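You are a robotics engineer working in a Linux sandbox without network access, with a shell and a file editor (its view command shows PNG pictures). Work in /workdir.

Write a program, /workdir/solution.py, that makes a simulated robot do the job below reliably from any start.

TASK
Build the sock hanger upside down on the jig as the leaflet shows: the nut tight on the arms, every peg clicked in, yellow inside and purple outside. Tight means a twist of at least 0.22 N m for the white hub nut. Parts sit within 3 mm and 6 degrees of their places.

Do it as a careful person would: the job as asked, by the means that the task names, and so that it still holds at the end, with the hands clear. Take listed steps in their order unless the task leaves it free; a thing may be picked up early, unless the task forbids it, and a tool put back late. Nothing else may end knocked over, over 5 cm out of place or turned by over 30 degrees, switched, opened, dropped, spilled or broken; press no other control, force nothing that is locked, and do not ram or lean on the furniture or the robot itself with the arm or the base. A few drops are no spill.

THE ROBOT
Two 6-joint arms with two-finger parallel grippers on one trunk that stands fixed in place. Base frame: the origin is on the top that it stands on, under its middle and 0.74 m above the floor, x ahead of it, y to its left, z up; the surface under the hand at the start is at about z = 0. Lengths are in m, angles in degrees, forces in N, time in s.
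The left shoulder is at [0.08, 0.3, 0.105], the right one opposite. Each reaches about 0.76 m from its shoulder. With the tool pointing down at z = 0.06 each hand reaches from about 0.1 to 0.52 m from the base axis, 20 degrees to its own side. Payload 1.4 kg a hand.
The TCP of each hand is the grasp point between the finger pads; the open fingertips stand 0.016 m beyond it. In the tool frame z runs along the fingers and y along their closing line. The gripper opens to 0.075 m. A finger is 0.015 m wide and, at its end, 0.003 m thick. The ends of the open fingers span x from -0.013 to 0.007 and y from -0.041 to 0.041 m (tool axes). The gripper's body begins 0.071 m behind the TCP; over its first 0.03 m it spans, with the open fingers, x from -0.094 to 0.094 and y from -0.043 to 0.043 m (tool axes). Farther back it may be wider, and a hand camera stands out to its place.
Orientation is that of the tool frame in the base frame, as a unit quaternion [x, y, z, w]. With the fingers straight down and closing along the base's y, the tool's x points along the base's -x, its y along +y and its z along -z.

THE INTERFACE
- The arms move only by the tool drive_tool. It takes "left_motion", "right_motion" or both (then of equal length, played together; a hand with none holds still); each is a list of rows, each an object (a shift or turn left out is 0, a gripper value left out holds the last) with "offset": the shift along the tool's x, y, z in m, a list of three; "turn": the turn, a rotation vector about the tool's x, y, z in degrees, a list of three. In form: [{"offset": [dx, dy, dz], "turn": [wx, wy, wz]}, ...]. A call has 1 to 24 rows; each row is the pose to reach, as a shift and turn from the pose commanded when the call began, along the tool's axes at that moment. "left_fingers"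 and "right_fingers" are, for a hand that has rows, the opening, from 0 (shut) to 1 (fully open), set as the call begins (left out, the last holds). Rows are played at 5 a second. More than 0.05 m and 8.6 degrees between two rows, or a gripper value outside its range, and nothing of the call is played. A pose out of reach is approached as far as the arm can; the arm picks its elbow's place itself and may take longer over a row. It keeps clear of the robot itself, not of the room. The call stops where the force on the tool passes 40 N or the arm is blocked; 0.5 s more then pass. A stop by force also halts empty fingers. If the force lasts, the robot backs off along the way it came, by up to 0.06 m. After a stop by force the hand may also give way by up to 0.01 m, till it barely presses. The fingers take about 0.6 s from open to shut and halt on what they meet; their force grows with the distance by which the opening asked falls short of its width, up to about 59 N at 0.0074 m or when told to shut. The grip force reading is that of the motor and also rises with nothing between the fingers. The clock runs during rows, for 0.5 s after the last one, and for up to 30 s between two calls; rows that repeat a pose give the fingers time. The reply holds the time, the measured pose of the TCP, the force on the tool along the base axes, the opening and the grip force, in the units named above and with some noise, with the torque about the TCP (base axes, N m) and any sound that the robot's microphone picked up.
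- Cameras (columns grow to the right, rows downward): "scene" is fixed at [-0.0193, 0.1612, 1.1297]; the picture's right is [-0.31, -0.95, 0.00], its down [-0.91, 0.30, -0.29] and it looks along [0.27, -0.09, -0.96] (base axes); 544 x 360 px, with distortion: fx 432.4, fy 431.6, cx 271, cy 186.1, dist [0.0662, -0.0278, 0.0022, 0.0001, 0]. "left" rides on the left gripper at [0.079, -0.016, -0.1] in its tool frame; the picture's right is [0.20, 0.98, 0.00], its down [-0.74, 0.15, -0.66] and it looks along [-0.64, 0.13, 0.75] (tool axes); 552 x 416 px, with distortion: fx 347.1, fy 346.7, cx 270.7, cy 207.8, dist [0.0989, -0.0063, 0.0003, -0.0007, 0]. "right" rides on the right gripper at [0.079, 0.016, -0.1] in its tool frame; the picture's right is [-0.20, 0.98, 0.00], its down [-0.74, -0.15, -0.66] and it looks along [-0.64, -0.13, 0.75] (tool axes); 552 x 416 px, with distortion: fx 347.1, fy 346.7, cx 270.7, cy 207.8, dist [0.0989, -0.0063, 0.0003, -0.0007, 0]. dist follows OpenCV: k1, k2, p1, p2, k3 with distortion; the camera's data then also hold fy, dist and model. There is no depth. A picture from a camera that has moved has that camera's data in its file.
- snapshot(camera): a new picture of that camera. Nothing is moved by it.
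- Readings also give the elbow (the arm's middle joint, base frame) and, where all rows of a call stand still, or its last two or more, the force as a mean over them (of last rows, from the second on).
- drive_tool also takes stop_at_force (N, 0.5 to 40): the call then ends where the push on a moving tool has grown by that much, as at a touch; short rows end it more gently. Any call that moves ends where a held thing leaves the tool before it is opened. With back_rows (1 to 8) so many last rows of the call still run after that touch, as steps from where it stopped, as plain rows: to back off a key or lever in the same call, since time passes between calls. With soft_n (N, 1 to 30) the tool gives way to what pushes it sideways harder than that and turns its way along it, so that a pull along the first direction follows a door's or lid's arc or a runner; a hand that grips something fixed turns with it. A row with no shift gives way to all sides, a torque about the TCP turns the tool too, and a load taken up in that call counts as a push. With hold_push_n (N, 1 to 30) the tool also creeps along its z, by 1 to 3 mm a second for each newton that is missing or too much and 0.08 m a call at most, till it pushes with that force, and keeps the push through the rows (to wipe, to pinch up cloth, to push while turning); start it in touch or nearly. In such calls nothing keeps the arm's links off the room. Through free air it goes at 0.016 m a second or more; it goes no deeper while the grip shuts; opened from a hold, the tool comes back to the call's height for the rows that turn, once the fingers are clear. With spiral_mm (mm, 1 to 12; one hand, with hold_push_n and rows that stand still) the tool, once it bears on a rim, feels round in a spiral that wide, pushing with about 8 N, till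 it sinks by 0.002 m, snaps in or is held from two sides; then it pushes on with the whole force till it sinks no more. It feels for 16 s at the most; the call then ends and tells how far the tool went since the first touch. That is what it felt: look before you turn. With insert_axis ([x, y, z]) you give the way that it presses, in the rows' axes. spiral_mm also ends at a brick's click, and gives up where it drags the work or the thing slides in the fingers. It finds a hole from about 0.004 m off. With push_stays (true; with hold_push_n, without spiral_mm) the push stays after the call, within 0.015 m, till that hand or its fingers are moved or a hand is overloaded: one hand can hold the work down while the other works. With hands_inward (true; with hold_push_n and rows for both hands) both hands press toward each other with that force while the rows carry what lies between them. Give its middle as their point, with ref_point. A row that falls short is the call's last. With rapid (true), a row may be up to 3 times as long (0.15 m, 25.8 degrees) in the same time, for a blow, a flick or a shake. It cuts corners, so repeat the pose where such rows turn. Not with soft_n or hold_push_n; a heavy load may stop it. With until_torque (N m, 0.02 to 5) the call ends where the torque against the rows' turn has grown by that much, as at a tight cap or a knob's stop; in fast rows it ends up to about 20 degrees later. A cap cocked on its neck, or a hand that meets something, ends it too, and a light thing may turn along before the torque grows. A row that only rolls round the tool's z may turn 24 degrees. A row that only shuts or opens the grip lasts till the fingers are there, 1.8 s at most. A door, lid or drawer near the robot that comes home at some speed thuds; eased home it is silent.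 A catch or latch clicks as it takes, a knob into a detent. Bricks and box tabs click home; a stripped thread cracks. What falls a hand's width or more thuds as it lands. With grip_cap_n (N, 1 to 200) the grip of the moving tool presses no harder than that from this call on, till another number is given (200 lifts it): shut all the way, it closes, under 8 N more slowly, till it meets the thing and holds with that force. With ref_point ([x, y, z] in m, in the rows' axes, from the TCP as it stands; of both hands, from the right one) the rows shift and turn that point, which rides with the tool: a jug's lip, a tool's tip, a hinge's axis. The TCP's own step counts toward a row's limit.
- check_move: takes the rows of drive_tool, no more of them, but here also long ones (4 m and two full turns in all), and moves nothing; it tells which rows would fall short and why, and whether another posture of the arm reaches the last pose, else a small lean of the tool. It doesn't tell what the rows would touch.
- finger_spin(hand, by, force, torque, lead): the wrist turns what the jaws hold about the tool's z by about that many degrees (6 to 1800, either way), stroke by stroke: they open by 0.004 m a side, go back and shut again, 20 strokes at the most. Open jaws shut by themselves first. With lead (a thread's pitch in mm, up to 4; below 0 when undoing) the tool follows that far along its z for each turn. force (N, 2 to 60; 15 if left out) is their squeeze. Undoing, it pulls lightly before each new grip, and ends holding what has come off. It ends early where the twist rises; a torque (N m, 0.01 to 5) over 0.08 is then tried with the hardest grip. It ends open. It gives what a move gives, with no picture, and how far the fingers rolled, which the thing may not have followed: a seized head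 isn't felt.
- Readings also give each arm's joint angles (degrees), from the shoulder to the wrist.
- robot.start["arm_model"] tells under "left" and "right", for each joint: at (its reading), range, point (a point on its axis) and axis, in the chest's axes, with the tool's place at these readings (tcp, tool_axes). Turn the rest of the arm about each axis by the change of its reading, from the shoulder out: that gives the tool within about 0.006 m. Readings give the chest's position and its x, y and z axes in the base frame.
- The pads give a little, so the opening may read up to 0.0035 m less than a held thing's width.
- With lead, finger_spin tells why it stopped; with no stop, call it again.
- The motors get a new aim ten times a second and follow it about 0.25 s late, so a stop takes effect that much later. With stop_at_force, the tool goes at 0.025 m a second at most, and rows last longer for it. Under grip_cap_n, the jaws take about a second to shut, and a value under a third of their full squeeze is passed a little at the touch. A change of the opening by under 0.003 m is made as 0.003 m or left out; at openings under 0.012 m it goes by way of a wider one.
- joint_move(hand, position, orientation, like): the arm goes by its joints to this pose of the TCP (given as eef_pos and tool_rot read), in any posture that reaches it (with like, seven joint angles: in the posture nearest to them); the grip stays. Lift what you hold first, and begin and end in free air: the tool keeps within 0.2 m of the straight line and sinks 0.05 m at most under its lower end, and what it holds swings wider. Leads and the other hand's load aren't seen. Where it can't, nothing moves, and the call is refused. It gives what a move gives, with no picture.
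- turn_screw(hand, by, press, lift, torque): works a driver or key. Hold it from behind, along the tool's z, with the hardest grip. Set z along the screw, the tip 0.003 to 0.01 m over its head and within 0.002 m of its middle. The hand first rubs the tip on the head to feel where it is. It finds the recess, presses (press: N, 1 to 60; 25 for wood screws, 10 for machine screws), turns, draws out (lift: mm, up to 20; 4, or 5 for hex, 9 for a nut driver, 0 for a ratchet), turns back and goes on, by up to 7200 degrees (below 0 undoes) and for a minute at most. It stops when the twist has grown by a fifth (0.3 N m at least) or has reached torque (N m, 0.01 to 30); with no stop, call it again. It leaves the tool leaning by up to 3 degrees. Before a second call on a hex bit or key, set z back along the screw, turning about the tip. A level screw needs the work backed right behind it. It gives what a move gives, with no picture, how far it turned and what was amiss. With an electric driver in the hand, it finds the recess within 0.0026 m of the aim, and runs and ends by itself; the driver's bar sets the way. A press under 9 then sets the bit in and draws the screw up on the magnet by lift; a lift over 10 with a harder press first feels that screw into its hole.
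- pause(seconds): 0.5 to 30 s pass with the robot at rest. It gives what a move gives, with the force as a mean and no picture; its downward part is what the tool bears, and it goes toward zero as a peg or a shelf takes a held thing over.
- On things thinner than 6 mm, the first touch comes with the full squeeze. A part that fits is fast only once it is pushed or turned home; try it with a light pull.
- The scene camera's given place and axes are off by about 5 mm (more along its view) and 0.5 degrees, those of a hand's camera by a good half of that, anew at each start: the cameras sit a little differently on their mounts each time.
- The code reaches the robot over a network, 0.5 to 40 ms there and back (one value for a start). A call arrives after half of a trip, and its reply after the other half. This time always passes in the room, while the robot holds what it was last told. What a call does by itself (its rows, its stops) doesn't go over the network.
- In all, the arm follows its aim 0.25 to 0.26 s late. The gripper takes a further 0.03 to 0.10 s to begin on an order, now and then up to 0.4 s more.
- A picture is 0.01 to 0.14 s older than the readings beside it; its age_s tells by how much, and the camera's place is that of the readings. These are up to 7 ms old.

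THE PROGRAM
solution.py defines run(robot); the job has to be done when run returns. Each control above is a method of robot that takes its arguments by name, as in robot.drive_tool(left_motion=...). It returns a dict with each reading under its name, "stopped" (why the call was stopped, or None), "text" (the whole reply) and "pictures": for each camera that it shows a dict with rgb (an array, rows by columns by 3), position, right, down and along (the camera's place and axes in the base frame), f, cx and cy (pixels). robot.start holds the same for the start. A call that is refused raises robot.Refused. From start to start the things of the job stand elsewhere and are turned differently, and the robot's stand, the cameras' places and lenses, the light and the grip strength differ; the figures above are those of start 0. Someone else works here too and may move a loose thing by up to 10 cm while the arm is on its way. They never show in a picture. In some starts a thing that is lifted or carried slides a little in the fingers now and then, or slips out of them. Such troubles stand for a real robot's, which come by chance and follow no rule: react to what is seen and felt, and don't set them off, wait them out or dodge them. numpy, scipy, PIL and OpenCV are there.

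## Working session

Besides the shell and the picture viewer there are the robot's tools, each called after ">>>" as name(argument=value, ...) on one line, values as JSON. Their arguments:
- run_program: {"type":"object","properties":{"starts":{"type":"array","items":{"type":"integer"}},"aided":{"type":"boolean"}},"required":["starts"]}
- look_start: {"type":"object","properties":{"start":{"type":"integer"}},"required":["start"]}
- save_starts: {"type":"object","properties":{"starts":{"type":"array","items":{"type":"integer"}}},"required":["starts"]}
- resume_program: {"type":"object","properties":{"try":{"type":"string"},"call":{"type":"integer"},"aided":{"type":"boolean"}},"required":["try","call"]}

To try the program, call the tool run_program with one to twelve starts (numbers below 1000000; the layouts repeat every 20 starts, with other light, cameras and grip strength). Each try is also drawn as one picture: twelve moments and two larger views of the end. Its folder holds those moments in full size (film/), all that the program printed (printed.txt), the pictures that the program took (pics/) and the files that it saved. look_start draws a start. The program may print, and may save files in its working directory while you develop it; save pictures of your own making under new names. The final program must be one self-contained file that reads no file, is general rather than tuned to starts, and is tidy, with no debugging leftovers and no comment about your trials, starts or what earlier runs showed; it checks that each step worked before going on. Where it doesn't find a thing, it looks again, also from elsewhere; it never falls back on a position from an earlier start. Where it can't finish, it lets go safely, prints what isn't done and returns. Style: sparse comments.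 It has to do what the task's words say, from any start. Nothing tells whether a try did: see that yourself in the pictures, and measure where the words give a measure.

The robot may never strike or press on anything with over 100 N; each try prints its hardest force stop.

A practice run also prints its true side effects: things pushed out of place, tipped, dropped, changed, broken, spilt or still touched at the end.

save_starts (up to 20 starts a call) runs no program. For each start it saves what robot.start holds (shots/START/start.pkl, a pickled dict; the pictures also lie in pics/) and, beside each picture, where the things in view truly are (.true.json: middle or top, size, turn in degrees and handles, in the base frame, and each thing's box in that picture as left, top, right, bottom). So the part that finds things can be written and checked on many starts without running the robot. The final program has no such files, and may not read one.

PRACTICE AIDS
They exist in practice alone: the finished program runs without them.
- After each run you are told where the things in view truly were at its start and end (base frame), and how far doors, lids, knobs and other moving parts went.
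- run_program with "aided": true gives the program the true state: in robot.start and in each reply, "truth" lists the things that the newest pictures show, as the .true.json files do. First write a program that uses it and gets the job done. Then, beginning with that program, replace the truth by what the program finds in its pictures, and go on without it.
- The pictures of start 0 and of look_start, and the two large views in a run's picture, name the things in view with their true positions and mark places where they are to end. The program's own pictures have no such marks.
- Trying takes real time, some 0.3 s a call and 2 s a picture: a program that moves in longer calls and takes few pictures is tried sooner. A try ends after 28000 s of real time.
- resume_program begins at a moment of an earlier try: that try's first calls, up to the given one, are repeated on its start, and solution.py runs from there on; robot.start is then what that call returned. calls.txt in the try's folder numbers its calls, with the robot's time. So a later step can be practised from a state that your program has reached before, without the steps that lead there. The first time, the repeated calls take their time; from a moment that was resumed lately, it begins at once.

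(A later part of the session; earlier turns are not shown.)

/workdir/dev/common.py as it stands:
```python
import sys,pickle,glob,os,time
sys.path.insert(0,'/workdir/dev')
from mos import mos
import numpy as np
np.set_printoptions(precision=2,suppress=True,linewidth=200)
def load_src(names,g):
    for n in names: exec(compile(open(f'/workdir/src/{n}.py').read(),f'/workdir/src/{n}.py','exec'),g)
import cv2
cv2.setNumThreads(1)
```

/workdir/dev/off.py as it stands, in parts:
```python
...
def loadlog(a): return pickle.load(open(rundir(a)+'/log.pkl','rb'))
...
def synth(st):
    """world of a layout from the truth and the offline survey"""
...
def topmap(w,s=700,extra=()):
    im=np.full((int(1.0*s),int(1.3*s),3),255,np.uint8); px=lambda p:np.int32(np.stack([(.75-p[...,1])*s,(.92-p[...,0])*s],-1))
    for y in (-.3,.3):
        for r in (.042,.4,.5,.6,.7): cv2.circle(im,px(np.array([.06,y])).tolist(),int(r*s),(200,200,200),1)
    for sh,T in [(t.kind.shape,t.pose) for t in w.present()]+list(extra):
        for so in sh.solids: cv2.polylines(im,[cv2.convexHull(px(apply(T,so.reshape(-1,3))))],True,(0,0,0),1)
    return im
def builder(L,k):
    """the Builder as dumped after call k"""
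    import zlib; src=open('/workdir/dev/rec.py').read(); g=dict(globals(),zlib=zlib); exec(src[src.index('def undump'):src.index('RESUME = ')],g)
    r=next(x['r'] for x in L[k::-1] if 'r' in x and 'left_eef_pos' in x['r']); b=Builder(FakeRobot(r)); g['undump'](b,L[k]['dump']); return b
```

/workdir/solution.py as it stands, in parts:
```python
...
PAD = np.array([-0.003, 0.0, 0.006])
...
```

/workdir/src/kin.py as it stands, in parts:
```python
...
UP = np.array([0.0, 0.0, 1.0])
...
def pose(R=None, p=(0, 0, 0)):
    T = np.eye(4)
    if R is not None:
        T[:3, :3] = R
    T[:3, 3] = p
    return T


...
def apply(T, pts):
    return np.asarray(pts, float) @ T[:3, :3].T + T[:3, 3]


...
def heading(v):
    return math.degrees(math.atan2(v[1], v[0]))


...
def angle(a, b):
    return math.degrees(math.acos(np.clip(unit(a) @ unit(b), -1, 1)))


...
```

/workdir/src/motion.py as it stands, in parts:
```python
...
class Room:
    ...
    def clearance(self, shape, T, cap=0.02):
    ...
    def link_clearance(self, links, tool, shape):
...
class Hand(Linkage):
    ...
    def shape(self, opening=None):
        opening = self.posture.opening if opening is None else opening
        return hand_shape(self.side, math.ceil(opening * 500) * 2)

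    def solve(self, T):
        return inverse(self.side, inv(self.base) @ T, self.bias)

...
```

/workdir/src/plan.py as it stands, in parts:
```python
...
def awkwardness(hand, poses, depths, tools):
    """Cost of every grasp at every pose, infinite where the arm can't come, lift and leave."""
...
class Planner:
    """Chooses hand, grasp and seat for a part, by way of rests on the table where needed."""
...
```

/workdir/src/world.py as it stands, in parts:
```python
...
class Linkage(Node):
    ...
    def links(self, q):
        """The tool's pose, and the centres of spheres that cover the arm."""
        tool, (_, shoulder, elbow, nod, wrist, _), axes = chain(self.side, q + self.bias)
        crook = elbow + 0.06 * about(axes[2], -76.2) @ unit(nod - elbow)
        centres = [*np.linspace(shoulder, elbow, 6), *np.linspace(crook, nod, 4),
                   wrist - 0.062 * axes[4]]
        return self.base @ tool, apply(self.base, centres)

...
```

```bash
cd /workdir && cat src/look.py dev/rec.py dev/off.py dev/p3.py dev/tr.sh dev/res.py
```

```text
# ------------------------------------------------------------ looking about

# Azimuth towards the middle, radius, height, lean and roll of the tool.
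SWEEP = [(0, 0.24, 0.2, 25, 0), (35, 0.24, 0.2, 25, 0), (65, 0.24, 0.2, 25, 0),
         (65, 0.2, 0.16, 5, 20), (65, 0.18, 0.16, 3, -85), (35, 0.24, 0.16, 5, -30),
         (10, 0.24, 0.16, 5, 60), (-20, 0.24, 0.16, 5, 0), (-35, 0.24, 0.2, 25, 0),
         (-70, 0.22, 0.18, 15, 0), (-65, 0.18, 0.16, 3, 85)]
NEARLY_SHUT = 0.004


class Lookout:
    """Moves the hand cameras to where things can be found and measured."""

    def __init__(self, world, hands):
        self.world, self.hands, self.gazes = world, hands, []

    def survey(self):
        world = self.world
        views = [View(hand.robot.start["pictures"][hand.side], hand) for hand in self.hands]
        for hand in self.hands:
            hand.slide(shifted(spun(hand.pose, (0, 1, 0), -12, hand.pose[:3, 3]), (-0.03, 0, 0.05)))
            hand.resync()
        for offset in (0, 12, -12):
            for hand, (azimuth, radius, z, lean, roll) in itertools.product(self.hands, SWEEP):
                yaw = -(azimuth + offset) * SIDE[hand.side]
                T = downward(hand.foot + radius * direction(yaw) + z * UP, yaw, lean)
                hand.travel(inverse(hand.side, T @ flat(0, 0, 0, roll * SIDE[hand.side]))[0],
                            NEARLY_SHUT)
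                views.append(hand.picture())
            world.survey(sorted(views, key=lambda view: view.hand.side))
            DEV.pop('fits', None)  # DEV
            if world.jig.known and world.tray.known and world.leaflet.known:
                return
            views = views[:2]
        raise Setback("the jig, the tray or the leaflet was not found")

    def look(self, hand):
        view = hand.picture()
        self.world.update(view)
        note("look", view)  # DEV
        return view

    def viewpoints(self, hand, spot):
        """Tool poses that have the spot in view ahead of the fingertips, with their cost."""
        yaw = heading(spot - hand.foot)
        eye, ray = hand.camera.local[:3, 3], hand.camera.local[:3, :3] @ unit((0, -0.36, 1))
        turns = np.array([
            about(direction(yaw + 90), -lean) @ about(direction(yaw), sway)
            @ downward(spot, yaw + roll)[:3, :3] for lean in range(-30, 76, 15)
            for sway in range(-40, 41, 20) for roll in (-100, -50, 0, 50, 100)])
        before = [gaze for aim, gaze in self.gazes[-6:] if np.linalg.norm(aim - spot) < 0.05]
        stale = sum(np.exp(-np.square(turns @ ray - gaze @ ray).sum(1) / 0.15)
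                    + 0.6 * np.exp(-np.square(turns - gaze).sum((1, 2)) / 2) for gaze in before)
        lowest = 0.06 if self.world.hub.known and self.world.block.known else 0.125
        for distance in (0.2, 0.25, 0.31, 0.38, 0.46):
            tools = np.array([pose(R, spot - R @ (eye + distance * ray)) for R in turns])
            q, room = hand.solve(tools)
            costs = 10 * distance + stale + 2 * (turns @ ray)[:, 2]
            costs += np.linalg.norm((q - hand.posture.joints) * LEVERS, axis=1)
            costs += 4 * np.linalg.norm(spot - hand.foot)
            for k in np.flatnonzero((room > 5) & (tools[:, 2, 3] > lowest)):
                yield costs[k], hand, tools[k]

    def look_at(self, spot, size, thing=None, hands=None):
        hands = hands or self.hands
        rooms = {hand: Room(hand) for hand in hands}
        others = [t for t in self.world.present() if t is not thing and t.parent not in hands]
        marks = spot + np.vstack([ring(0, 0, 0, 0.01, 4), ring(0, 0, 0, size, 8)])
        options = sorted((option for hand in hands for option in self.viewpoints(hand, spot)),
                         key=lambda option: option[0])
        usable = []
        for cost, hand, T in options:
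            if len(usable) > 2 and cost > min(option[0] for option in usable):
                break
            shown = hand.sees(T, marks) & ~screened((T @ hand.camera.local)[:3, 3], marks, others)
            if rooms[hand].pose_clearance(T) > 0.015:
                usable.append((cost + 6 * (1 - shown.mean()), hand, T))
        for _, hand, T in sorted(usable, key=lambda option: option[0])[:3]:
            self.gazes.append((spot, T[:3, :3]))
            with contextlib.suppress(Setback):
                hand.travel(T, None if hand.load else NEARLY_SHUT)
                return self.look(hand)
        return None

    def sight(self, thing, hands=None):
        """Measure a thing from close by."""
        for _ in range(4):
            size = min(thing.kind.shape.radius, 0.035)
            view = self.look_at((thing.centre + thing.top) / 2, size, thing, hands)
            if not thing.known or view and thing.seen_in is view:
                return thing.known
        return False

    def search(self, parts, looks):
        for _ in range(looks):
            if part := next((part for part in parts if not part.known), None):
                spot = self.world.likely_spot(part)
                note("search", part, spot)  # DEV
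                self.look_at(spot, part.kind.shape.radius + 0.015)

    def calibrate(self):
        """Show each hand a well-known thing from several sides."""
        world = self.world
        marks = [thing for thing in (*world.arms, *world.pegs) if thing.seen_in]
        for hand in self.hands:
            def handiness(mark):
                company = sum(np.linalg.norm(mark.centre - other.centre) < 0.15 for other in marks)
                return 0.02 * min(company, 4) - abs(np.linalg.norm(mark.centre - hand.foot) - 0.36)

            mark = max([*marks, world.jig], key=handiness)
            for _ in range(5):
                self.look_at(mark.top, 0.02, mark, [hand])


# ---- DEV recorder
import pickle, time, sys, traceback, zlib
np.set_printoptions(precision=2, suppress=True, linewidth=200)
LOG = []; TXT = []; DEV = {}
def say(*a):
    TXT.append(f"[{len(LOG)-1}] " + ' '.join(str(x) if not isinstance(x, float) else f'{x:.4g}' for x in a))
def note(kind, *a):
    if kind == 'fit':
        v, t, fit, share, doubt, x = a
        DEV.setdefault('fits', []).append(f"{str(t)[:3]}{'*' if t is getattr(v.hand,'load',0) else ''} {fit.score*100:.0f} s{share*100:.0f} r{doubt:.0f} x{x:.0f}")
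    elif kind == 'play':
        h, trouble = a; r = h.reply; s = h.side
        LOG[-1]['cmd'] = h.command; LOG[-1]['q'] = h.posture.joints
        extra = {k: v for k, v in r.items() if not k.startswith(('left_', 'right_', 'chest')) and 'joints allow' not in k and k not in ('clock', 'text', 'pictures', 'stopped', 'truth')}
        say('  ', s[0], r['clock'], 'tcp', h.pose[:3, 3] * 1e3, 'lag', (forward(s, h.command)[:3, 3] - r[s + '_eef_pos']) * 1e3, 'F', r.get(s + '_mean force', r[s + '_ft_force']), 'M', r[s + '_moment'], 'w', r[s + '_gripper_width'], r[s + '_grip_force'], trouble or '', extra or '')
    elif kind == 'look':
        v = a[0]; w = v.hand.world; b = inv(v.camera)
        LOG[-1]['state'] = dict(cam=v.camera, tool=v.hand.pose, opening=v.posture.opening, things={k: t.pose for k, t in enumerate(w.things) if t.known}, hands=[(h.errors.copy(), h.parent.local, h.camera.local) for h in sorted((v.hand, v.hand.other), key=lambda h: h.side)])
        f = DEV.pop('fits', []); pg = [x for x in f if x[:4] in ('yel ', 'pur ')]; ok = [x for x in pg if int(x.split()[1]) > 60 and int(x.split('x')[-1]) < 20]
        say('  look', '|'.join(x for x in f if x not in ok)[-420:], f'+{len(ok)}pegs')
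    elif kind == 'move':
        dump(); p, m = a; say('PUT ' if m.hand.load else 'PICK', p, p.centre, m.hand.side, 'cost', float(m.cost), 'w', m.grasp.width, 'at', apply(m.grasp.tool, PAD) * 1e3, 'lean', round(angle((p.pose @ m.grasp.tool)[:3, 2], -UP)), round(angle((m.seat.pose @ m.grasp.tool)[:3, 2], -UP)), 'to', m.seat.pose[:3, 3], 'tilt', round(angle(p.pose[:3, 2], UP)), round(angle(m.seat.pose[:3, 2], UP)), m.seat.final, 'cpu', round(time.process_time()))
    elif kind == 'mark':
        dump(); say('MARK')
    elif kind == 'settle':
        TXT[-1] += f' settle {a[0]}'
    elif kind == 'setback':
        dump(); say('SETBACK', a[0], [f.name for f in traceback.extract_tb(a[0].__traceback__)][1:])
    elif kind == 'found':
        say('  found', a[1], a[1].centre)
    else:
        say(kind, *a)
ATTRS = 'local errors posture command exact clearest share last_place'.split()
def dump():
    b = DEV['builder']; w = b.world; N = w.belief.nodes; ix = lambda n: None if n is None else N.index(n)
    LOG[-1]['dump'] = zlib.compress(pickle.dumps(dict(cov=w.belief.cov, former=w.former_places, tight=b.tight, seats={ix(p): (ix(p.seat.holder), *p.seat[1:]) for p in w.parts if p.seat}, traces={k: np.float16(v) for k, v in w.traces.items()}, nodes=[({a: tuple(getattr(n, a)) if a == 'posture' else getattr(n, a) for a in ATTRS if hasattr(n, a)}, ix(n.parent), ix(getattr(n, 'load', None))) for n in N])))
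def undump(b, blob):
    D = pickle.loads(zlib.decompress(blob)); w = b.world; N = w.belief.nodes; w.former_places = D['former']; w.traces = {k: np.float64(v) for k, v in D['traces'].items()}
    for n, (A, p, l) in zip(N, D['nodes']):
        for a, v in A.items(): setattr(n, a, Posture(*v) if a == 'posture' else v)
        n.parent = None if p is None else N[p]
        if l is not None: n.load = N[l]
    for h in b.hands: h.take(h.posture)
    b.tight = D.get('tight')
    for k, s in D.get('seats', {}).items(): N[k].seat = Seat(N[s[0]], *s[1:])
    w.belief.cov = D['cov']
RESUME = None
if RESUME:
    Lookout.survey = lambda s: undump(DEV['builder'], __import__('base64').b64decode(RESUME[min(RESUME, key=lambda c: abs(c - LOG[0]['r']['clock']))])); Lookout.calibrate = lambda s: None
class Rec:
    def __init__(s, robot):
        s.robot = robot; s.start = robot.pause(seconds=.5) if RESUME else robot.start; s.Refused = robot.Refused
        LOG.append(dict(call='start', r=s.pack(s.start)))
    def pack(s, r):
        r = dict(r); r['pictures'] = {k: dict(p, rgb=cv2.imencode('.png', p['rgb'])[1]) for k, p in (r.get('pictures') or {}).items()}
        return r
    def __getattr__(s, name):
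        def f(**kw):
            try: r = getattr(s.robot, name)(**kw)
            except s.Refused as e:
                LOG.append(dict(call=name, kw=kw, refused=str(e))); say('REFUSED', e); raise
            LOG.append(dict(call=name, kw=kw, r=s.pack(r)))
            if len(LOG) % 20 == 0: open('trace.txt', 'w').write('\n'.join(TXT) + '\n')
            return r
        return f
_run = run
def run(robot):
    t0 = time.process_time()
    try: _run(Rec(robot))
    except BaseException as e: say(traceback.format_exc()); print('EXC', repr(e), [f.name for f in traceback.extract_tb(e.__traceback__)][-3:])
    print('cpu', round(time.process_time() - t0))
    pickle.dump(LOG, open('log.pkl', 'wb')); open('trace.txt', 'w').write('\n'.join(TXT) + '\n')
# offline helpers on the real sources
from common import *
import json
NOTES=[]
def note(*a): NOTES.append(a)
DEV={}
load_src([n for n in 'kin shape models vision world motion plan look task'.split() if os.path.exists(f'/workdir/src/{n}.py')],globals())
def draw(w,view,scale=1.0,things=None):
    im=cv2.resize(np.uint8(view.image.clip(0,255))[...,::-1],None,fx=scale,fy=scale,interpolation=cv2.INTER_CUBIC)
    for t in (things or w.present()+view.hand.parts[:2]):
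        e=w.edges(view,t,t.pose)
        for u in view.project(apply(t.pose,e.points)): cv2.circle(im,tuple((((u+.5)*scale-.5)*16).astype(int).tolist()),13,(0,0,255),-1,cv2.LINE_AA,4)
    return im
def truths(L):
    tr={}
    for e in L:
        for t in (e.get('truth') or e['r'].get('truth') or []): tr[(t['name'],tuple(t['centre']))]=t
    return list(tr.values())
def load_views(path,tags=None):
    L=pickle.load(open(path,'rb')); b=Belief(); H={h:Linkage(b,h) for h in SIDE}; w=World(b); H['left'].other,H['right'].other=H['right'],H['left']; views=[]; NOTES.clear()
    for e in L:
        for h in H: H[h].read(e['r'])
        if e['kind']=='start': views+=[View(e['r']['pictures'][h],H[h]) for h in H]
        if e['kind']=='snap' and (not tags or e['tag'] in tags): views.append(View(e['pic'],H[e['h']]))
    views.sort(key=lambda v:v.hand.side); return L,H,w,views
def table_frame(st):
    tr=json.load(open(f'/workdir/shots/{st%20}/pics/000_scene.true.json'))['things']
    p0=[t for t in tr if 'yellow' in t['name']][0]; c=p0['centre'][:2] if st%20!=5 else (.177,-.14)
    return flat(*c,0,p0['yaw']+90)@flat(0.048,-0.075,0,0)
def shownotes(views,start=0,skip=()):
    last=None
    for n in NOTES[start:]:
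        if n[0] in('fit','found') and str(n[2])[-3:] not in skip:
            if n[1] is not last: print('\n',views.index(n[1]),end=': '); last=n[1]
            print(f"{str(n[2])[:3]} {n[3].score*100:.0f} r{n[5]:.0f} x{n[6]:.0f}" if n[0]=='fit' else 'NEW',end='|')
    print()
def rundir(a):
    a=str(a)
    return sorted(glob.glob(f'/workdir/runs/*{a.split(":")[0]}_start{a.split(":")[1]}' if ':' in a else f'/workdir/runs/*_start{a}'))[-1]
def loadlog(a): return pickle.load(open(rundir(a)+'/log.pkl','rb'))
class FakeRobot:
    Refused=KeyError
    def __init__(s,r): s.start=r
def unpack(p): return dict(p,rgb=cv2.imdecode(p['rgb'],1))
def restore(L,k):
    """world, hand and view as they were after snapshot k"""
    e=L[k]; side=e['kw']['camera']; r=next(x['r'] for x in L[k::-1] if 'r' in x and 'clock' in x['r'] and side+'_eef_pos' in x['r'])
    w=World(Belief()); H=[Hand(FakeRobot(r),w,s) for s in SIDE]; H[0].other,H[1].other=H[1],H[0]; h=H[side=='right']; st=e.get('state')
    if st:
        w.belief.cov*=1e-4
        if 'hands' in st:
            for g,(er,pl,cl) in zip(H,st['hands']): g.errors=er.copy(); g.parent.local=pl; g.camera.local=cl; g.correct(np.zeros(24))
        h.parent.local=st['tool']@inv(h.local); h.camera.local=inv(st['tool'])@st['cam']
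        for i,T in st['things'].items(): w.things[i].put(T,spread(.5,.5,.5,.5,.5,.5))
        if h.posture.opening>.005 and r[side+'_grip_force']>3: h.load=min((p for p in w.parts if p.known),key=lambda p:np.linalg.norm(p.centre-h.pose[:3,3])); h.load.hand_to(h)
    return w,h,View(unpack(e['r']['pictures'][side]),h)
def synth(st):
    """world of a layout from the truth and the offline survey"""
    D=pickle.load(open(f'/workdir/worlds/{st}.pkl','rb')); r=pickle.load(open(f'/workdir/shots/{st}/start.pkl','rb'))
    w=World(Belief()); H=[Hand(FakeRobot(r),w,s) for s in SIDE]; H[0].other,H[1].other=H[1],H[0]; B=table_frame(st)
    for k,T in D['things'].items(): w.things[k].put(T,spread(.5,.5,.5,.5,.5,.5))
    w.block.lay(B@flat(.17,.07,0,-90),1,1)
    tr=json.load(open(f'/workdir/shots/{st}/pics/000_scene.true.json'))['things']+D['truth']; A={}
    for t in tr:
        if t['name']=='hanger arm': A.setdefault((t['yaw'],round(t['centre'][0]*4),round(t['centre'][1]*4)),t)
        if 'nut' in t['name']: w.nut.lay(flat(*t['centre'][:2],0,0),1,1)
    for t in A.values():
        m=[a for a in w.arms if not a.known]
        if m and all(np.linalg.norm(a.centre-t['centre'])>.03 and abs(wrap(heading(a.pose[:3,0])-t['yaw']))>1.5 for a in w.arms if a.known): m[0].lay(flat(*t['centre'][:2],0,t['yaw'])@ARM.rests[0],1,1)
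    t=[t for t in tr if t['name']=='hanger hub'][0]
    if not w.hub.known or st==13:
        R=HUB.rests[0 if t['centre'][2]<.035 else 2]; w.hub.lay(flat(*t['centre'][:2],0,t['yaw'])@R,1,1)
    return w,H
def topmap(w,s=700,extra=()):
    im=np.full((int(1.0*s),int(1.3*s),3),255,np.uint8); px=lambda p:np.int32(np.stack([(.75-p[...,1])*s,(.92-p[...,0])*s],-1))
    for y in (-.3,.3):
        for r in (.042,.4,.5,.6,.7): cv2.circle(im,px(np.array([.06,y])).tolist(),int(r*s),(200,200,200),1)
    for sh,T in [(t.kind.shape,t.pose) for t in w.present()]+list(extra):
        for so in sh.solids: cv2.polylines(im,[cv2.convexHull(px(apply(T,so.reshape(-1,3))))],True,(0,0,0),1)
    return im
def builder(L,k):
    """the Builder as dumped after call k"""
    import zlib; src=open('/workdir/dev/rec.py').read(); g=dict(globals(),zlib=zlib); exec(src[src.index('def undump'):src.index('RESUME = ')],g)
    r=next(x['r'] for x in L[k::-1] if 'r' in x and 'left_eef_pos' in x['r']); b=Builder(FakeRobot(r)); g['undump'](b,L[k]['dump']); return b
from off import *
import time
L=loadlog('022:5')
for k in (188,198):
    b=builder(L,k); h=b.hands[0]; q=L[k]['q']; tool,links=h.links(q); sh=h.shape(); r=Room(h)
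    print(k,q.round(),'own',(np.linalg.norm(apply(inv(tool), links[:4, None]) - sh.probes, axis=2).min(1)- LINK_RADII[:4]).round(3),'stand',STAND.distance(apply(tool,sh.probes)).min())
b=builder(L,308); w=b.world; p=[a for a in w.arms if not a.seat][0]; print(p.centre); P=Planner(b.hands,p); t=time.time(); print(len(P.skewed()),time.time()-t)
im=topmap(w)
L=loadlog('022:0'); b=builder(L,231); h=b.hands[0]; r=Room(h); print(r.arm_clearance(h.posture.joints))
try: print(len(r.route(h.posture.joints,PARKED)))
except Setback as e: print(e)
cv2.imwrite('../v/a.png',np.hstack([im,topmap(b.world,extra=[(h.shape(),h.pose)])])[100:])
#!/bin/bash
# tr.sh start [from to] : trace; without range only the headlines
d=$(ls -d /workdir/runs/*_start$1 | tail -1)
if [ -z "$2" ]; then grep -vE '^\[[0-9]+\]   ' $d/trace.txt | grep -vE '^ |^Trace|^$' | cut -c1-200
else awk -F'[][]' -v a=$2 -v b=$3 '$2>=a && $2<=b' $d/trace.txt | cut -c1-${W:-210}; fi | sed -E 's/np.float(64|32)//g; s/([0-9]\.[0-9]{4})[0-9]+/\1/g; s/ +/ /g'
# res.py start call [start call ...]: put those dumps into the built solution.py for resume_program
from off import *
import base64
s=open('/workdir/solution.py').read(); D={}
for a,k in zip(sys.argv[1::2],map(int,sys.argv[2::2])):
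    L=loadlog(a); D[next(x['r']['clock'] for x in L[k::-1] if 'clock' in x.get('r',{}))]=base64.b64encode(L[k]['dump']); print(rundir(a))
open('/workdir/solution.py','w').write(s.replace('RESUME = None','RESUME = '+repr(D)))
```

```bash
cd /workdir && sed -n 345,388p src/world.py; cat src/models.py; grep -n "^def \|^class \|    def " src/kin.py src/shape.py; sed -n '/^class Shape/,$p' src/shape.py | head -90; nproc; free -g
```

```text
                start, reach = moved, 6 + doubt / 5
            elif doubt > 18:
                return False if share > 0.8 and thing.edge_colour else None
        fit, share = self.refine(view, thing, T, cov, start, reach)
        if fit is None or share < least_share:
            return None
        surprise = fit.step @ np.linalg.solve(cov, fit.step)
        note("fit", view, thing, fit, share, doubt, surprise)  # DEV
        if fit.score < kind.score * (0.75 + 0.25 * ramp(doubt, 3, 10)):
            return False if share > 0.7 else None
        if surprise > 30:
            thing.unsettle(1.0)
            view.hand.doubt(0.03)
            return None
        self.belief.update(H, cov, fit)
        thing.seen_in, thing.share = view, share
        return True

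    def identify(self, view, thing):
        """Switch to a look-alike pose of the thing where that explains more of the view."""
        cov = self.belief.relative(thing, view.hand.camera)[1]
        twins, merits = [np.eye(4), *thing.kind.twins], []
        stands = [s for s in (self.jig, self.block) if s.known and thing.kind is HUB
                  and thing.pose[2, 2] > 0.9 and gap(s.pose, thing.pose)[0] < 0.1]
        for twin in twins:
            T, A = thing.pose @ twin, adjoint(inv(twin))
            fit, _ = self.refine(view, thing, T, A @ cov @ A.T, T, 4)
            merit = fit.count * (fit.score - 0.45 + 0.015 * (T[2, 2] > 0.9)) if fit else 0.0
            merits.append(merit + sum(50 * abs(s.pose[:3, 0] @ T[:3, 0]) for s in stands))
        merits[0] += 0.5
        thing.relabel(twins[np.argmax(merits)])

    def observe(self, view):
        for thing in self.present() * 2:
            if thing.seen_in is not view and self.track(view, thing):
                clear = thing.share ** 2 * view.pixels_per_metre(thing.centre)
                if thing.kind.twins and not thing.parent and clear > 1.1 * thing.clearest:
                    thing.clearest = clear
                    self.identify(view, thing)

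    def cover(self, view, thing):
        """Share of a thing's expected silhouette that has its colour, if that can be seen."""
        uv = np.argwhere(view.silhouette([thing], 0))[::7, ::-1]
        if len(uv) < 25 or np.linalg.norm(thing.centre - view.camera[:3, 3]) > 0.4:


# ------------------------------------------------------------------ models

JIG_TOP, TRAY_TOP, BLOCK_TOP = 70.0, 16.0, 64.0
PIN_RADIUS, ARM_HEIGHT, STEM = 24.0, 15.0, 9.5
PEG_HOLES = {"yellow": 56.0, "purple": 102.0}
TRAY_HOLES = [(x, y, TRAY_TOP) for x in (-75, -25, 25, 75) for y in (-48, 0, 48)]
LEAFLET_FACE = pose(np.column_stack([(0, -1, 0), (0.5, 0, 0.866), (-0.866, 0, 0.5)]), (0, 0, 2))
LEAFLET_SHEET, LEAFLET_SQUARE = (-210, 210, 0, 297), (107, 197, 22, 106)

PEG_SOLIDS = [lathe([(6.2, 0), (6.2, 4)]), mirrored([(8.6, 8.2), (6.3, 42.5), (3.6, 52.3)], 11.8),
              lathe([(1.8, -STEM), (2.8, -8), (2.6, 8.2)], n=12)]
FINGER_RINGS = np.array([oblong(-6, 6.2, 0, 2.8, 15.9), oblong(-26.2, 6.5, 0, 7.4, -11),
                         oblong(-75.6, 6.3, 6, 24, -50.5), oblong(-95, 6, 7, 28, -62)])
FINGER_SOLIDS = [FINGER_RINGS[k:k + 2] for k in range(3)]


def hub_solids():
    solids = [lathe([(42, 0), (42, 4)], n=48), lathe([(7.7, 4), (7.7, 38.5), (5.8, 40.7)]),
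              slab(46, 11.8, -9.4, 0)]
    wedge = np.array([[(28.1, -7.2, z), (38.8, -13.4, z), (38.8, 13.4, z), (28.1, 7.2, z)]
                      for z in (4, 11.1)])
    pin = lathe([(2.8, 4), (2.8, 12), (1.8, 13)], PIN_RADIUS, n=12)
    for k in range(6):
        solids += [wedge @ about(UP, 60 * k + 30).T, pin @ about(UP, 60 * k).T]
    bends = np.radians(np.arange(0, 271, 30))
    hook = [(0, 0, -9)] + [(16 * math.sin(a), 0, 16 * math.cos(a) - 39) for a in bends]
    return solids + [rod(a, b, 2.7) for a, b in zip(hook, hook[1:])]


class Kind:
    """A sort of thing: its shape, the coloured marks it is found by and the ways it rests."""

    def __init__(self, name, shape, error, score, marks=None, rests=((0, 0),), period=360,
                 twins=(), play=(0, 0, 0, 0, 0, 0), fitted_above=-1.0, odd_rests=()):
        self.score = score
        self.name, self.shape, self.marks, self.period = name, shape, marks or shape, period
        self.twins, self.play, self.fitted_above = twins, spread(*play), fitted_above
        self.steady = [self.resting(*rest) for rest in rests]
        self.rests = self.steady + [self.resting(*rest) for rest in odd_rests]
        turn = math.degrees(error / 1000 / shape.radius)
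        A = adjoint(pose(None, shape.centre))
        self.noise = A @ spread(error, error, error, turn, turn, turn) @ A.T

    def resting(self, tilt, roll):
        R = about((1, 0, 0), tilt) @ about(UP, roll)
        x, y, _ = R @ self.shape.centre
        return pose(R, (-x, -y, -(self.shape.corners @ R[2]).min() if tilt else 0.0))


def spread(x, y, z, tilt_x, tilt_y, yaw):
    """Covariance of a pose from deviations in mm and degrees."""
    return np.diag(np.r_[np.array([x, y, z]) / 1000, np.radians([tilt_x, tilt_y, yaw])] ** 2)


def slotted(name, solids, length, width, top, error):
    slot = slab(length, width, top - 0.1, top)
    return Kind(name, Shape(solids, [(slot[1], UP)], 1.2), error, 0.78, Shape([slot]),
                period=180, fitted_above=0.05)


JIG = slotted("jig", [slab(290, 270, 58, JIG_TOP), box(100, 120, -125, 125, 0, 58),
                      box(-120, -100, -125, 125, 0, 58)], 47.2, 13.1, JIG_TOP, 0.3)
BLOCK = slotted("block", [slab(90, 60, 0, BLOCK_TOP)], 52, 16, BLOCK_TOP, 0.5)
TRAY = Kind("tray", Shape([slab(190, 132, 0, TRAY_TOP)], step=1.2), 0.5, 0.8,
            Shape([PEG_SOLIDS[1] + hole for hole in TRAY_HOLES], step=5), period=180,
            fitted_above=0.0155)
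LEAFLET = Kind("leaflet", Shape([apply(LEAFLET_FACE, box(*LEAFLET_SHEET, -2, 0)),
                                 box(4, 150, -210, 210, 0, 1)],
                                [(apply(LEAFLET_FACE, oblong(*LEAFLET_SQUARE, 0)),
                                  LEAFLET_FACE[:3, 2])], 1.5), 3.0, 0.55, fitted_above=0.0015)
HUB = Kind("hub", Shape(hub_solids()), 0.15, 0.55, play=(0.7, 0.7, 0.7, 2.5, 2.5, 10),
           rests=[(55, 10), (55, 170)] + [(139.5, roll) for roll in range(30, 360, 60)],
           odd_rests=[(0, 0)],
           twins=[flat(0, 0, 0, yaw) for yaw in range(60, 360, 60)])
ARM = Kind("arm", Shape([box(-8.5, 22, -7, 7, 4, ARM_HEIGHT), box(22, 114, -7, 7, 0, ARM_HEIGHT)],
                        [(ring(x, 0, ARM_HEIGHT, 3.4), UP) for x in (0, *PEG_HOLES.values())]
                        + [(ring(x, 0, 0 if x else 4, 3.4), -UP) for x in (0, *PEG_HOLES.values())]),
           0.1, 0.68, rests=[(0, 0), (90, 0), (-90, 0), (180, 0)],
           twins=[spun(spun(np.eye(4), (1, 0, 0), roll, (0, 0, 0.0075)), UP, yaw, (0.05275, 0, 0))
                  for roll in (0, 90, 180, 270) for yaw in (0, 180)][1:])
NUT = Kind("nut", Shape([lathe([(27, 0), (27, 3.7)], n=40), lathe([(17.2, 3.7), (17.2, 22)], n=32)],
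                        [(ring(0, 0, 22, 8.3, 24), UP), (ring(0, 0, 0, 8.3, 24), -UP)]),
           0.15, 0.58, rests=[(0, 0), (118, 0), (180, 0)])
PEG = Kind("peg", Shape(PEG_SOLIDS), 0.25, 0.5, rests=[(90, 0), (94, 90)],
           play=(0.3, 0.3, 0, 1, 1, 3))
FINGERS = [Kind("finger", Shape([solid * (1, s, 1) for solid in FINGER_SOLIDS]), 0.3, 0.5,
                fitted_above=-0.045) for s in (1, -1)]
RAIL = Kind("rail", Shape([box(-95, 7, -50, 50, -85, -59)], step=5), 1.0, 1.0)
src/kin.py:19:def unit(v):
src/kin.py:24:def wrap(deg, period=360.0):
src/kin.py:28:def rotation(vec):
src/kin.py:32:def rotvec(R):
src/kin.py:36:def about(axis, deg):
src/kin.py:40:def pose(R=None, p=(0, 0, 0)):
src/kin.py:48:def flat(x, y, z, yaw):
src/kin.py:52:def inv(T):
src/kin.py:56:def apply(T, pts):
src/kin.py:60:def shifted(T, d):
src/kin.py:64:def nudged(T, twist):
src/kin.py:68:def spun(T, axis, deg, centre):
src/kin.py:72:def adjoint(T):
src/kin.py:79:def heading(v):
src/kin.py:83:def direction(deg):
src/kin.py:87:def angle(a, b):
src/kin.py:91:def gap(A, B):
src/kin.py:97:def between(A, B, s):
src/kin.py:102:def frame(z, x_hint, p):
src/kin.py:108:def downward(p, yaw, lean=0.0):
src/kin.py:127:def chain(side, q):
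src/kin.py:140:def forward(side, q):
src/kin.py:144:def inverse(side, T, bias=0.0):
src/kin.py:169:def twists(points, axes):
src/kin.py:174:def gravity_torques(side, q):
src/shape.py:6:def ring(x, y, z, r, n=16):
src/shape.py:11:def oblong(x0, x1, y0, y1, z):
src/shape.py:15:def box(x0, x1, y0, y1, z0, z1):
src/shape.py:19:def slab(length, width, z0, z1):
src/shape.py:23:def lathe(profile, x=0.0, y=0.0, n=16):
src/shape.py:27:def extruded(outline_xz, width):
src/shape.py:31:def mirrored(half, width):
src/shape.py:35:def rod(a, b, r):
src/shape.py:40:class Shape:
src/shape.py:43:    def __init__(self, solids, rims=(), step=0.8):
src/shape.py:63:    def _add_solid(solid, planes, edges):
src/shape.py:82:    def _sample(self, edges, step):
src/shape.py:102:    def distance(self, pts):
src/shape.py:106:    def clearance(self, pts, cap):
src/shape.py:110:    def blocks(self, eye, pts):
src/shape.py:125:    def outline(self, eye):
class Shape:
    """Convex solids and hole rims, with points sampled along their edges."""

    def __init__(self, solids, rims=(), step=0.8):
        self.solids = [np.asarray(s, float) / 1000 for s in solids]
        self.corners = np.concatenate([s.reshape(-1, 3) for s in self.solids])
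        self.splits = np.cumsum([s.size // 3 for s in self.solids])[:-1]
        self.low, self.high = self.corners.min(0), self.corners.max(0)
        self.centre = (self.low + self.high) / 2
        self.radius = np.linalg.norm(self.corners - self.centre, axis=1).max()
        planes, self.first, edges = [], [], []
        for solid in self.solids:
            self.first.append(len(planes))
            self._add_solid(solid, planes, edges)
        for loop, normal in rims:
            loop, normal = np.asarray(loop) / 1000, np.array(normal, float)
            for a, b in zip(loop, np.roll(loop, -1, 0)):
                land = unit((a + b) / 2 - loop.mean(0))
                edges.append((a, b, normal, land, -normal, land, True))
        self.planes = np.array(planes)
        self._sample(edges, step / 1000)

    @staticmethod
    def _add_solid(solid, planes, edges):
        rings, n = solid.shape[:2]
        pts = solid.reshape(-1, 3)
        faces = [list(range(n)), list(range((rings - 1) * n, rings * n))]
        faces += [[r * n + i, r * n + (i + 1) % n, (r + 1) * n + (i + 1) % n, (r + 1) * n + i]
                  for r in range(rings - 1) for i in range(n)]
        sides = {}
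        for face in faces:
            middle = pts[face].mean(0)
            spokes = pts[face] - middle
            normal = unit(np.cross(spokes, np.roll(spokes, -1, 0)).sum(0) * 1e6)
            normal *= np.sign(normal @ (middle - pts.mean(0)))
            planes.append([*normal, -normal @ middle])
            for i, j in zip(face, face[1:] + face[:1]):
                land = unit(np.cross(normal, pts[j] - pts[i]))
                land *= np.sign(land @ (middle - pts[i]))
                sides.setdefault((min(i, j), max(i, j)), []).extend([normal, land])
        edges += [(pts[i], pts[j], *both, False) for (i, j), both in sides.items()]

    def _sample(self, edges, step):
        a, b, n1, land1, n2, land2, rim = (np.array(column) for column in zip(*edges))
        length = np.linalg.norm(b - a, axis=1)
        count = np.maximum(1, np.round(length / step)).astype(int)
        e = np.repeat(np.arange(len(a)), count)
        t = np.concatenate([(np.arange(c) + 0.5) / c for c in count])[:, None]
        pts = a[e] * (1 - t) + b[e] * t
        keep = np.ones(len(e), bool)
        for normal, land in ((n1, land1), (n2, land2)):
            keep &= self.distance(pts - 1e-4 * land[e] - 3e-5 * normal[e]) > 0
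        keep |= rim[e]
        e = e[keep]
        self.ends, self.edge, self.along = (a, b), e, t[keep]  # DEV
        self.points, self.rim = pts[keep], rim[e]
        self.tangents = ((b - a) / count[:, None])[e]
        self.normals, self.lands = (n1[e], n2[e]), (land1[e], land2[e])
        self.sharp = ((n1 * n2).sum(1) < 0.5)[e] & ~self.rim
        self.rank = (np.arange(len(e)) * 0.618034) % 1
        self.probes = np.concatenate([self.corners, self.points[::5]])

    def distance(self, pts):
        d = pts @ self.planes[:, :3].T + self.planes[:, 3]
        return np.maximum.reduceat(d, self.first, axis=1).min(1)

    def clearance(self, pts, cap):
        near = ((pts > self.low - cap) & (pts < self.high + cap)).all(1)
        return min(cap, self.distance(pts[near]).min()) if near.any() else cap

    def blocks(self, eye, pts):
        """Whether a solid lies between the eye and each point."""
        rays = pts - eye + 1e-12
        low, high = (self.low - eye) / rays, (self.high - eye) / rays
        hit = np.minimum(low, high).max(1).clip(0) < np.maximum(low, high).min(1).clip(None, 1)
        if hit.any():
            start = (self.planes[:, :3] @ eye + self.planes[:, 3] + 4e-5).astype(np.float32)
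            rate = (rays[hit] @ self.planes[:, :3].T + 1e-12).astype(np.float32)
            t = -start / rate
            enter = np.maximum.reduceat(np.where(rate < 0, t, 0), self.first, axis=1)
            leave = np.minimum.reduceat(np.where(rate > 0, t, 9), self.first, axis=1)
            end = 1 - 0.0006 / np.linalg.norm(rays[hit], axis=1, keepdims=True)
            hit[hit] = (np.maximum(enter, 0) < np.minimum(leave, end)).any(1)
        return hit

    def outline(self, eye):
        """Edge samples that face the eye, which are silhouette, and the way onto their face."""
        look = eye - self.points
        front1, front2 = ((look * n).sum(1) > 0 for n in self.normals)
        contour = np.where(self.rim, front1, front1 != front2)
2
               total        used        free      shared  buff/cache   available
Mem:               3           0           3           0           0           3
Swap:              0           0           0
```

View /workdir/v/a.png

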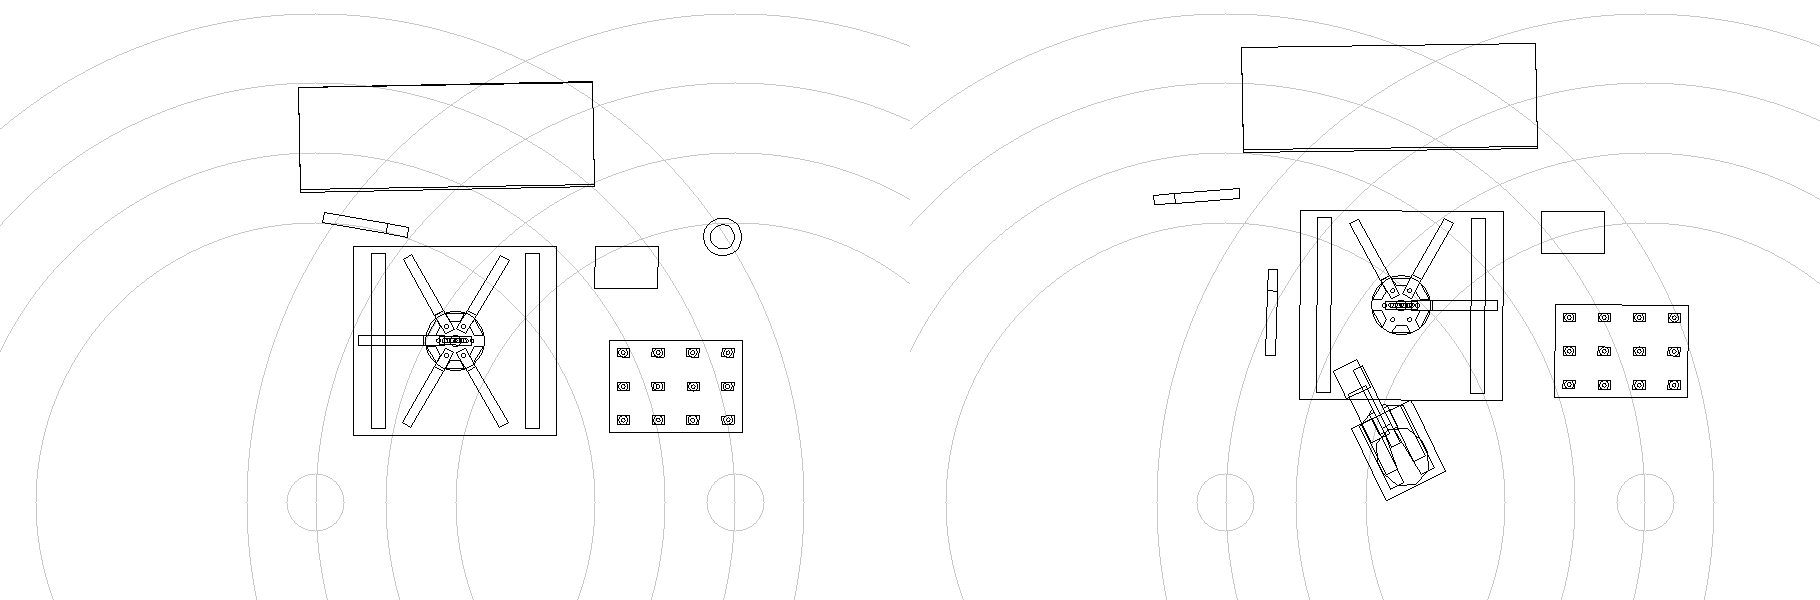

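```bash
cd /workdir/dev && cat p2.py par.sh ed.py; sed -n 112,168p ../src/kin.py; cat > p4.py <<'E'
from off import *
import time
np.set_printoptions(precision=3,suppress=True)
L=loadlog('022:5')
b=builder(L,308); w=b.world; p=[a for a in w.arms if not a.seat][0]; P=Planner(b.hands,p); h=b.hands[0]; r=P.rooms[0]
print(p.pose)
c=awkwardness(h,[p.pose],[0],[g.tool for g in P.grasps])[0]
for g,x in zip(P.grasps,c):
    T=p.pose@g.tool
    if T[2,2]<-.9 and apply(g.tool,PAD)[0]>.07:
        q,room=h.solve(T); sh=h.shape(g.opening)
        print(apply(g.tool,PAD)*1e3,round(angle(T[:3,2],-UP)),x,q.round(),round(float(room)),'cl',round(r.clearance(sh,T),4),round(r.link_clearance(h.links(q)[1],T,sh),4))
cv2.imwrite('../v/a.png',np.hstack([topmap(synth(s)[0]) for s in (6,9)]))
E
python3 p4.py
```

```text
from off import *
st=int(sys.argv[1]); w,H=synth(st); out=[]; t=time.time()
def s(m): return 'NONE' if m is None else f"{m.hand.side[0]}{m.cost:.0f}{'' if m.seat.final else '+'}{'' if m.grasp.entry is m.grasp.tool else 'S'}"
T=w.hub.pose; out.append(f"t{angle(T[:3,2],UP):.0f}r{heading(T[2,:3])-90:.0f}")
out.append('hub '+s(Planner(H,w.hub).best([Seat(w.jig, flat(0, 0, .07, yaw), 0.058, True) for yaw in (0, 180)])))
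w.former_places.append(w.hub.centre); w.hub.put(w.jig.pose@flat(0,0,.07,0),spread(1,1,1,1,1,1))
def fill(parts,places,name):
    parts=[p for p in parts if p.known]; out.append(name)
    while parts:
        p,pl=next_pair(H,parts,places); m=Planner(H,p).best(pl); out.append(s(m)+('' if m else str(p.centre[:2]))); w.former_places.append(p.centre)
        p.put(pl[0].pose,spread(1,1,1,1,1,1)); parts.remove(p); places=[x for x in places if x is not pl]
fill(w.arms,[[Seat(w.hub, flat(*direction(yaw) * PIN_RADIUS / 1000, yaw), 0.009, True)] for yaw in range(0, 360, 60)],'| arms')
fill([w.nut],[[Seat(w.hub,flat(0,0,.038,yaw),.003,True) for yaw in range(0,360,15)]],'| nut')
for k,a in enumerate(w.arms): a.put(w.hub.pose@flat(*direction(60*k)*.024,60*k),spread(1,1,1,1,1,1))
for colour, x in PEG_HOLES.items():
    fill([peg for peg in w.pegs if peg.colour == colour], [[Seat(arm, flat(x / 1000, 0, ARM_HEIGHT / 1000, yaw), STEM / 1000, True) for yaw in (0, 180)] for arm in w.arms],'|')
print(st,f'{time.time()-t:.0f}s',' '.join(out))
#!/bin/bash
# par.sh script args... : one process per arg, two at a time
s=$1; shift; export OMP_NUM_THREADS=1 OPENBLAS_NUM_THREADS=1; printf '%s\n' "$@" | xargs -P2 -n1 python3 $s | sort -s -n -k1,1
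def ed(path,*pairs):
    path='/workdir/src/'+path+'.py' if '/' not in path else path
    s=open(path).read()
    for a,b in zip(pairs[::2],pairs[1::2]):
        if isinstance(a,tuple):
            assert s.count(a[0])==1,(s.count(a[0]),a[0]); i=s.index(a[0]); j=s.index(a[1],i+1) if a[1] else len(s); s=s[:i]+b+s[j:]
        else:
            assert s.count(a)==1,(s.count(a),a); s=s.replace(a,b)
    open(path,'w').write(s)


# -------------------------------------------------------------- kinematics

JOINT_LOW = np.array([-148.0, -88.0, 2.0, -88.0, 2.0, -118.0])
JOINT_HIGH = np.array([173.0, 118.0, 175.0, 88.0, 178.0, 118.0])
JOINT_ZERO = np.array([0.0, 0.0, 90.0, 90.0, 90.0, 0.0])
JOINT_POINTS = np.array([[0.06, 0.3, 0.064], [0.08, 0.3, 0.105], [0.08, 0.3, 0.369],
                         [0.325, 0.3, 0.429], [0.325, 0.3, 0.355], [0.325, 0.3, 0.355]])
JOINT_AXES = np.array([[0, 0, -1], [0, 1, 0], [0, 1, 0], [0, 1, 0], [1, 0, 0], [0, 0, 1]], float)
TCP_AT_ZERO = np.array([0.281, 0.3, 0.1887])
WRIST_IN_TOOL = np.array([-0.044, 0.0, -0.1663])
LINK_RADII = np.array([49, 42, 42, 42, 44, 55, 45, 38, 38, 46, 42]) / 1000


def chain(side, q):
    """Tool pose, and a point on and the direction of every joint axis."""
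    s = SIDE[side]
    R, t = np.eye(3), np.zeros(3)
    points, axes = np.empty((6, 3)), np.empty((6, 3))
    for k, turn in enumerate(np.radians(q - JOINT_ZERO)):
        point, axis = JOINT_POINTS[k] * (1, s, 1), JOINT_AXES[k] * (s, 1, s)
        points[k], axes[k] = R @ point + t, R @ axis
        R = R @ rotation(axis * turn)
        t = points[k] - R @ point
    return pose(R * (-1, 1, -1), R @ (TCP_AT_ZERO * (1, s, 1)) + t), points, axes


def forward(side, q):
    return chain(side, q)[0]


def inverse(side, T, bias=0.0):
    """Elbow-up joint angles for tool poses, and the degrees left to the nearest limit."""
    s = SIDE[side]
    wrist = T[..., :3, :3] @ WRIST_IN_TOOL + T[..., :3, 3] - (0.06, 0.3 * s, 0.105)
    azimuth = np.arctan2(wrist[..., 1], wrist[..., 0])
    cos, sin = np.cos(azimuth)[..., None], np.sin(azimuth)[..., None]
    R = T[..., :3, :3] * (-1, 1, -1)
    ahead, aside = cos * R[..., 0, :] + sin * R[..., 1, :], cos * R[..., 1, :] - sin * R[..., 0, :]
    pitch = np.arctan2(ahead[..., 2], R[..., 2, 2])
    sway = np.arcsin(np.clip(-aside[..., 2], -1, 1))
    roll = np.arctan2(aside[..., 0], aside[..., 1])
    r = np.hypot(wrist[..., 0], wrist[..., 1]) - 0.02 + 0.074 * np.sin(pitch)
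    h = wrist[..., 2] + 0.074 * np.cos(pitch)
    upper, fore, crook = 0.264, math.hypot(0.245, 0.06), math.atan2(0.06, 0.245)
    stretch = (r * r + h * h - upper ** 2 - fore ** 2) / (2 * upper * fore)
    bend = np.arccos(np.clip(stretch, -1, 1))
    shoulder = np.arctan2(r, h) - np.arctan2(fore * np.sin(bend), upper + fore * np.cos(bend))
    elbow = bend + crook
    nod = (pitch - shoulder - elbow) % (2 * math.pi) - math.pi
    q = np.degrees(np.stack([-s * azimuth, shoulder, elbow, nod, s * sway, s * roll], -1))
    q += np.subtract((0, 0, 0, 0, 90, 0), bias)
    room = np.minimum(q - JOINT_LOW, JOINT_HIGH - q).min(-1)
    return q, np.minimum(room, 500 * (1 - stretch))


[[ 0.176  0.984  0.     0.447]
 [ 0.984 -0.176  0.     0.175]
 [ 0.     0.    -1.     0.015]
 [ 0.     0.     0.     1.   ]]
```

View /workdir/v/a.png

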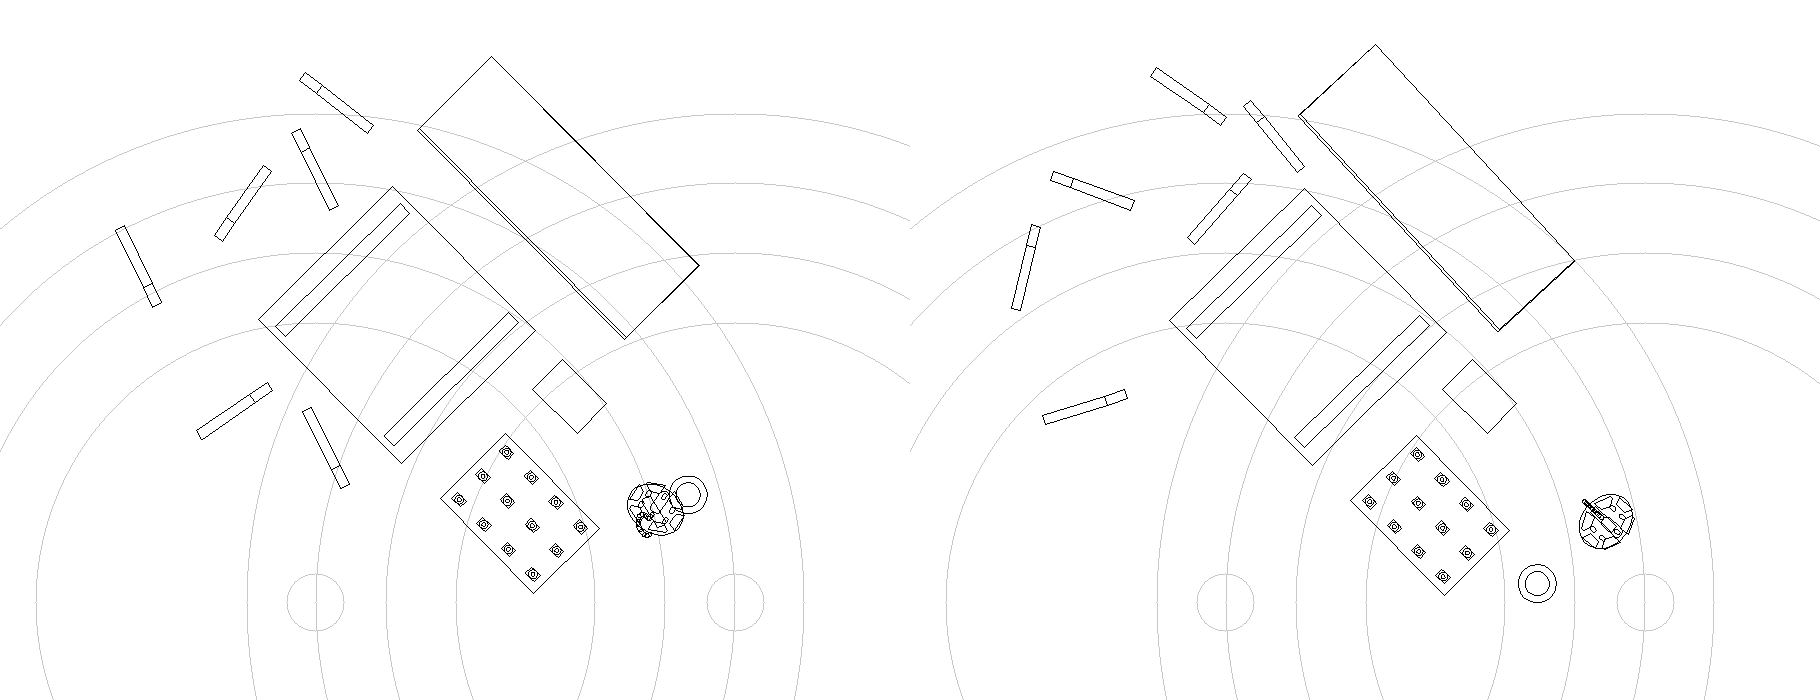

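```bash
cd /workdir/dev && cat sv.py; grep -n "found arm\|gone" ../runs/022_start5/trace.txt | head -20; cat > p4.py <<'E'
from off import *
L=loadlog('022:5')
b=builder(L,308); w=b.world; p=[a for a in w.arms if not a.seat][0]; i=w.things.index(p); last=None
for k,e in enumerate(L):
    if 'state' in e:
        T=e['state']['things'].get(i); s=None if T is None else (round(T[2,2]),round(heading(T[:3,0])/10)*10,tuple(T[:2,3].round(2)))
        if s!=last: print(k,s)
        last=s
E
python3 p4.py
```

```text
# sv.py run k|a-b ... [raw] [z=x0,y0,x1,y1] [c=cols] [s=scale]: overlays of snapshots
from off import *
A=sys.argv[1:]; O=dict(a.split('=') for a in A if '=' in a); ims=[]; L=loadlog(A[0]); ks=[]
for a in A[1:]:
    if a[0]=='@': L=loadlog(a[1:])
    elif a[0].isdigit(): lo,hi=(a.split('-')*2)[:2]; ks+=[(L,k) for k in range(int(lo),min(int(hi)+1,len(L))) if L[k]['call']=='snapshot']
z=[int(x) for x in O.get('z','0,0,552,416').split(',')]; c=int(O.get('c',min(len(ks),3 if len(ks)<7 else 4 if len(ks)<17 else 5))); s=float(O.get('s',min(1650/c,900)/(z[2]-z[0])))
for L,k in ks:
    w,h,v=restore(L,k)
    im=draw(w,v,s,h.parts[2:] if 'raw' in A else None)[int(z[1]*s):int(z[3]*s),int(z[0]*s):int(z[2]*s)].copy()
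    ims.append(cv2.putText(im,f'{k}{h.side[0]}',(5,22),0,.7,(0,255,255),2))
mos(ims,'/workdir/v/a.png',c)
27:[50]   found arm [0.39 0.46 0.01]
28:[50]   found arm [0.5  0.42 0.01]
29:[50]   found arm [0.14 0.29 0.01]
30:[50]   found arm [0.27 0.4  0.01]
34:[50]   found arm [0.39 0.46 0.01]
35:[50]   found arm [0.5  0.42 0.01]
37:[50]   found arm [0.13 0.29 0.01]
38:[50]   found arm [0.26 0.4  0.01]
50:[61]   found arm [0.1  0.43 0.01]
107:[109]   found arm [0.46 0.23 0.01]
249:[227] gone arm 0.0
255:[230]   found arm [0.28 0.48 0.01]
109 (-1, 80, (np.float64(0.45), np.float64(0.18)))
122 (-1, 80, (np.float64(0.45), np.float64(0.17)))
227 (-1, 80, (np.float64(0.45), np.float64(0.18)))
```

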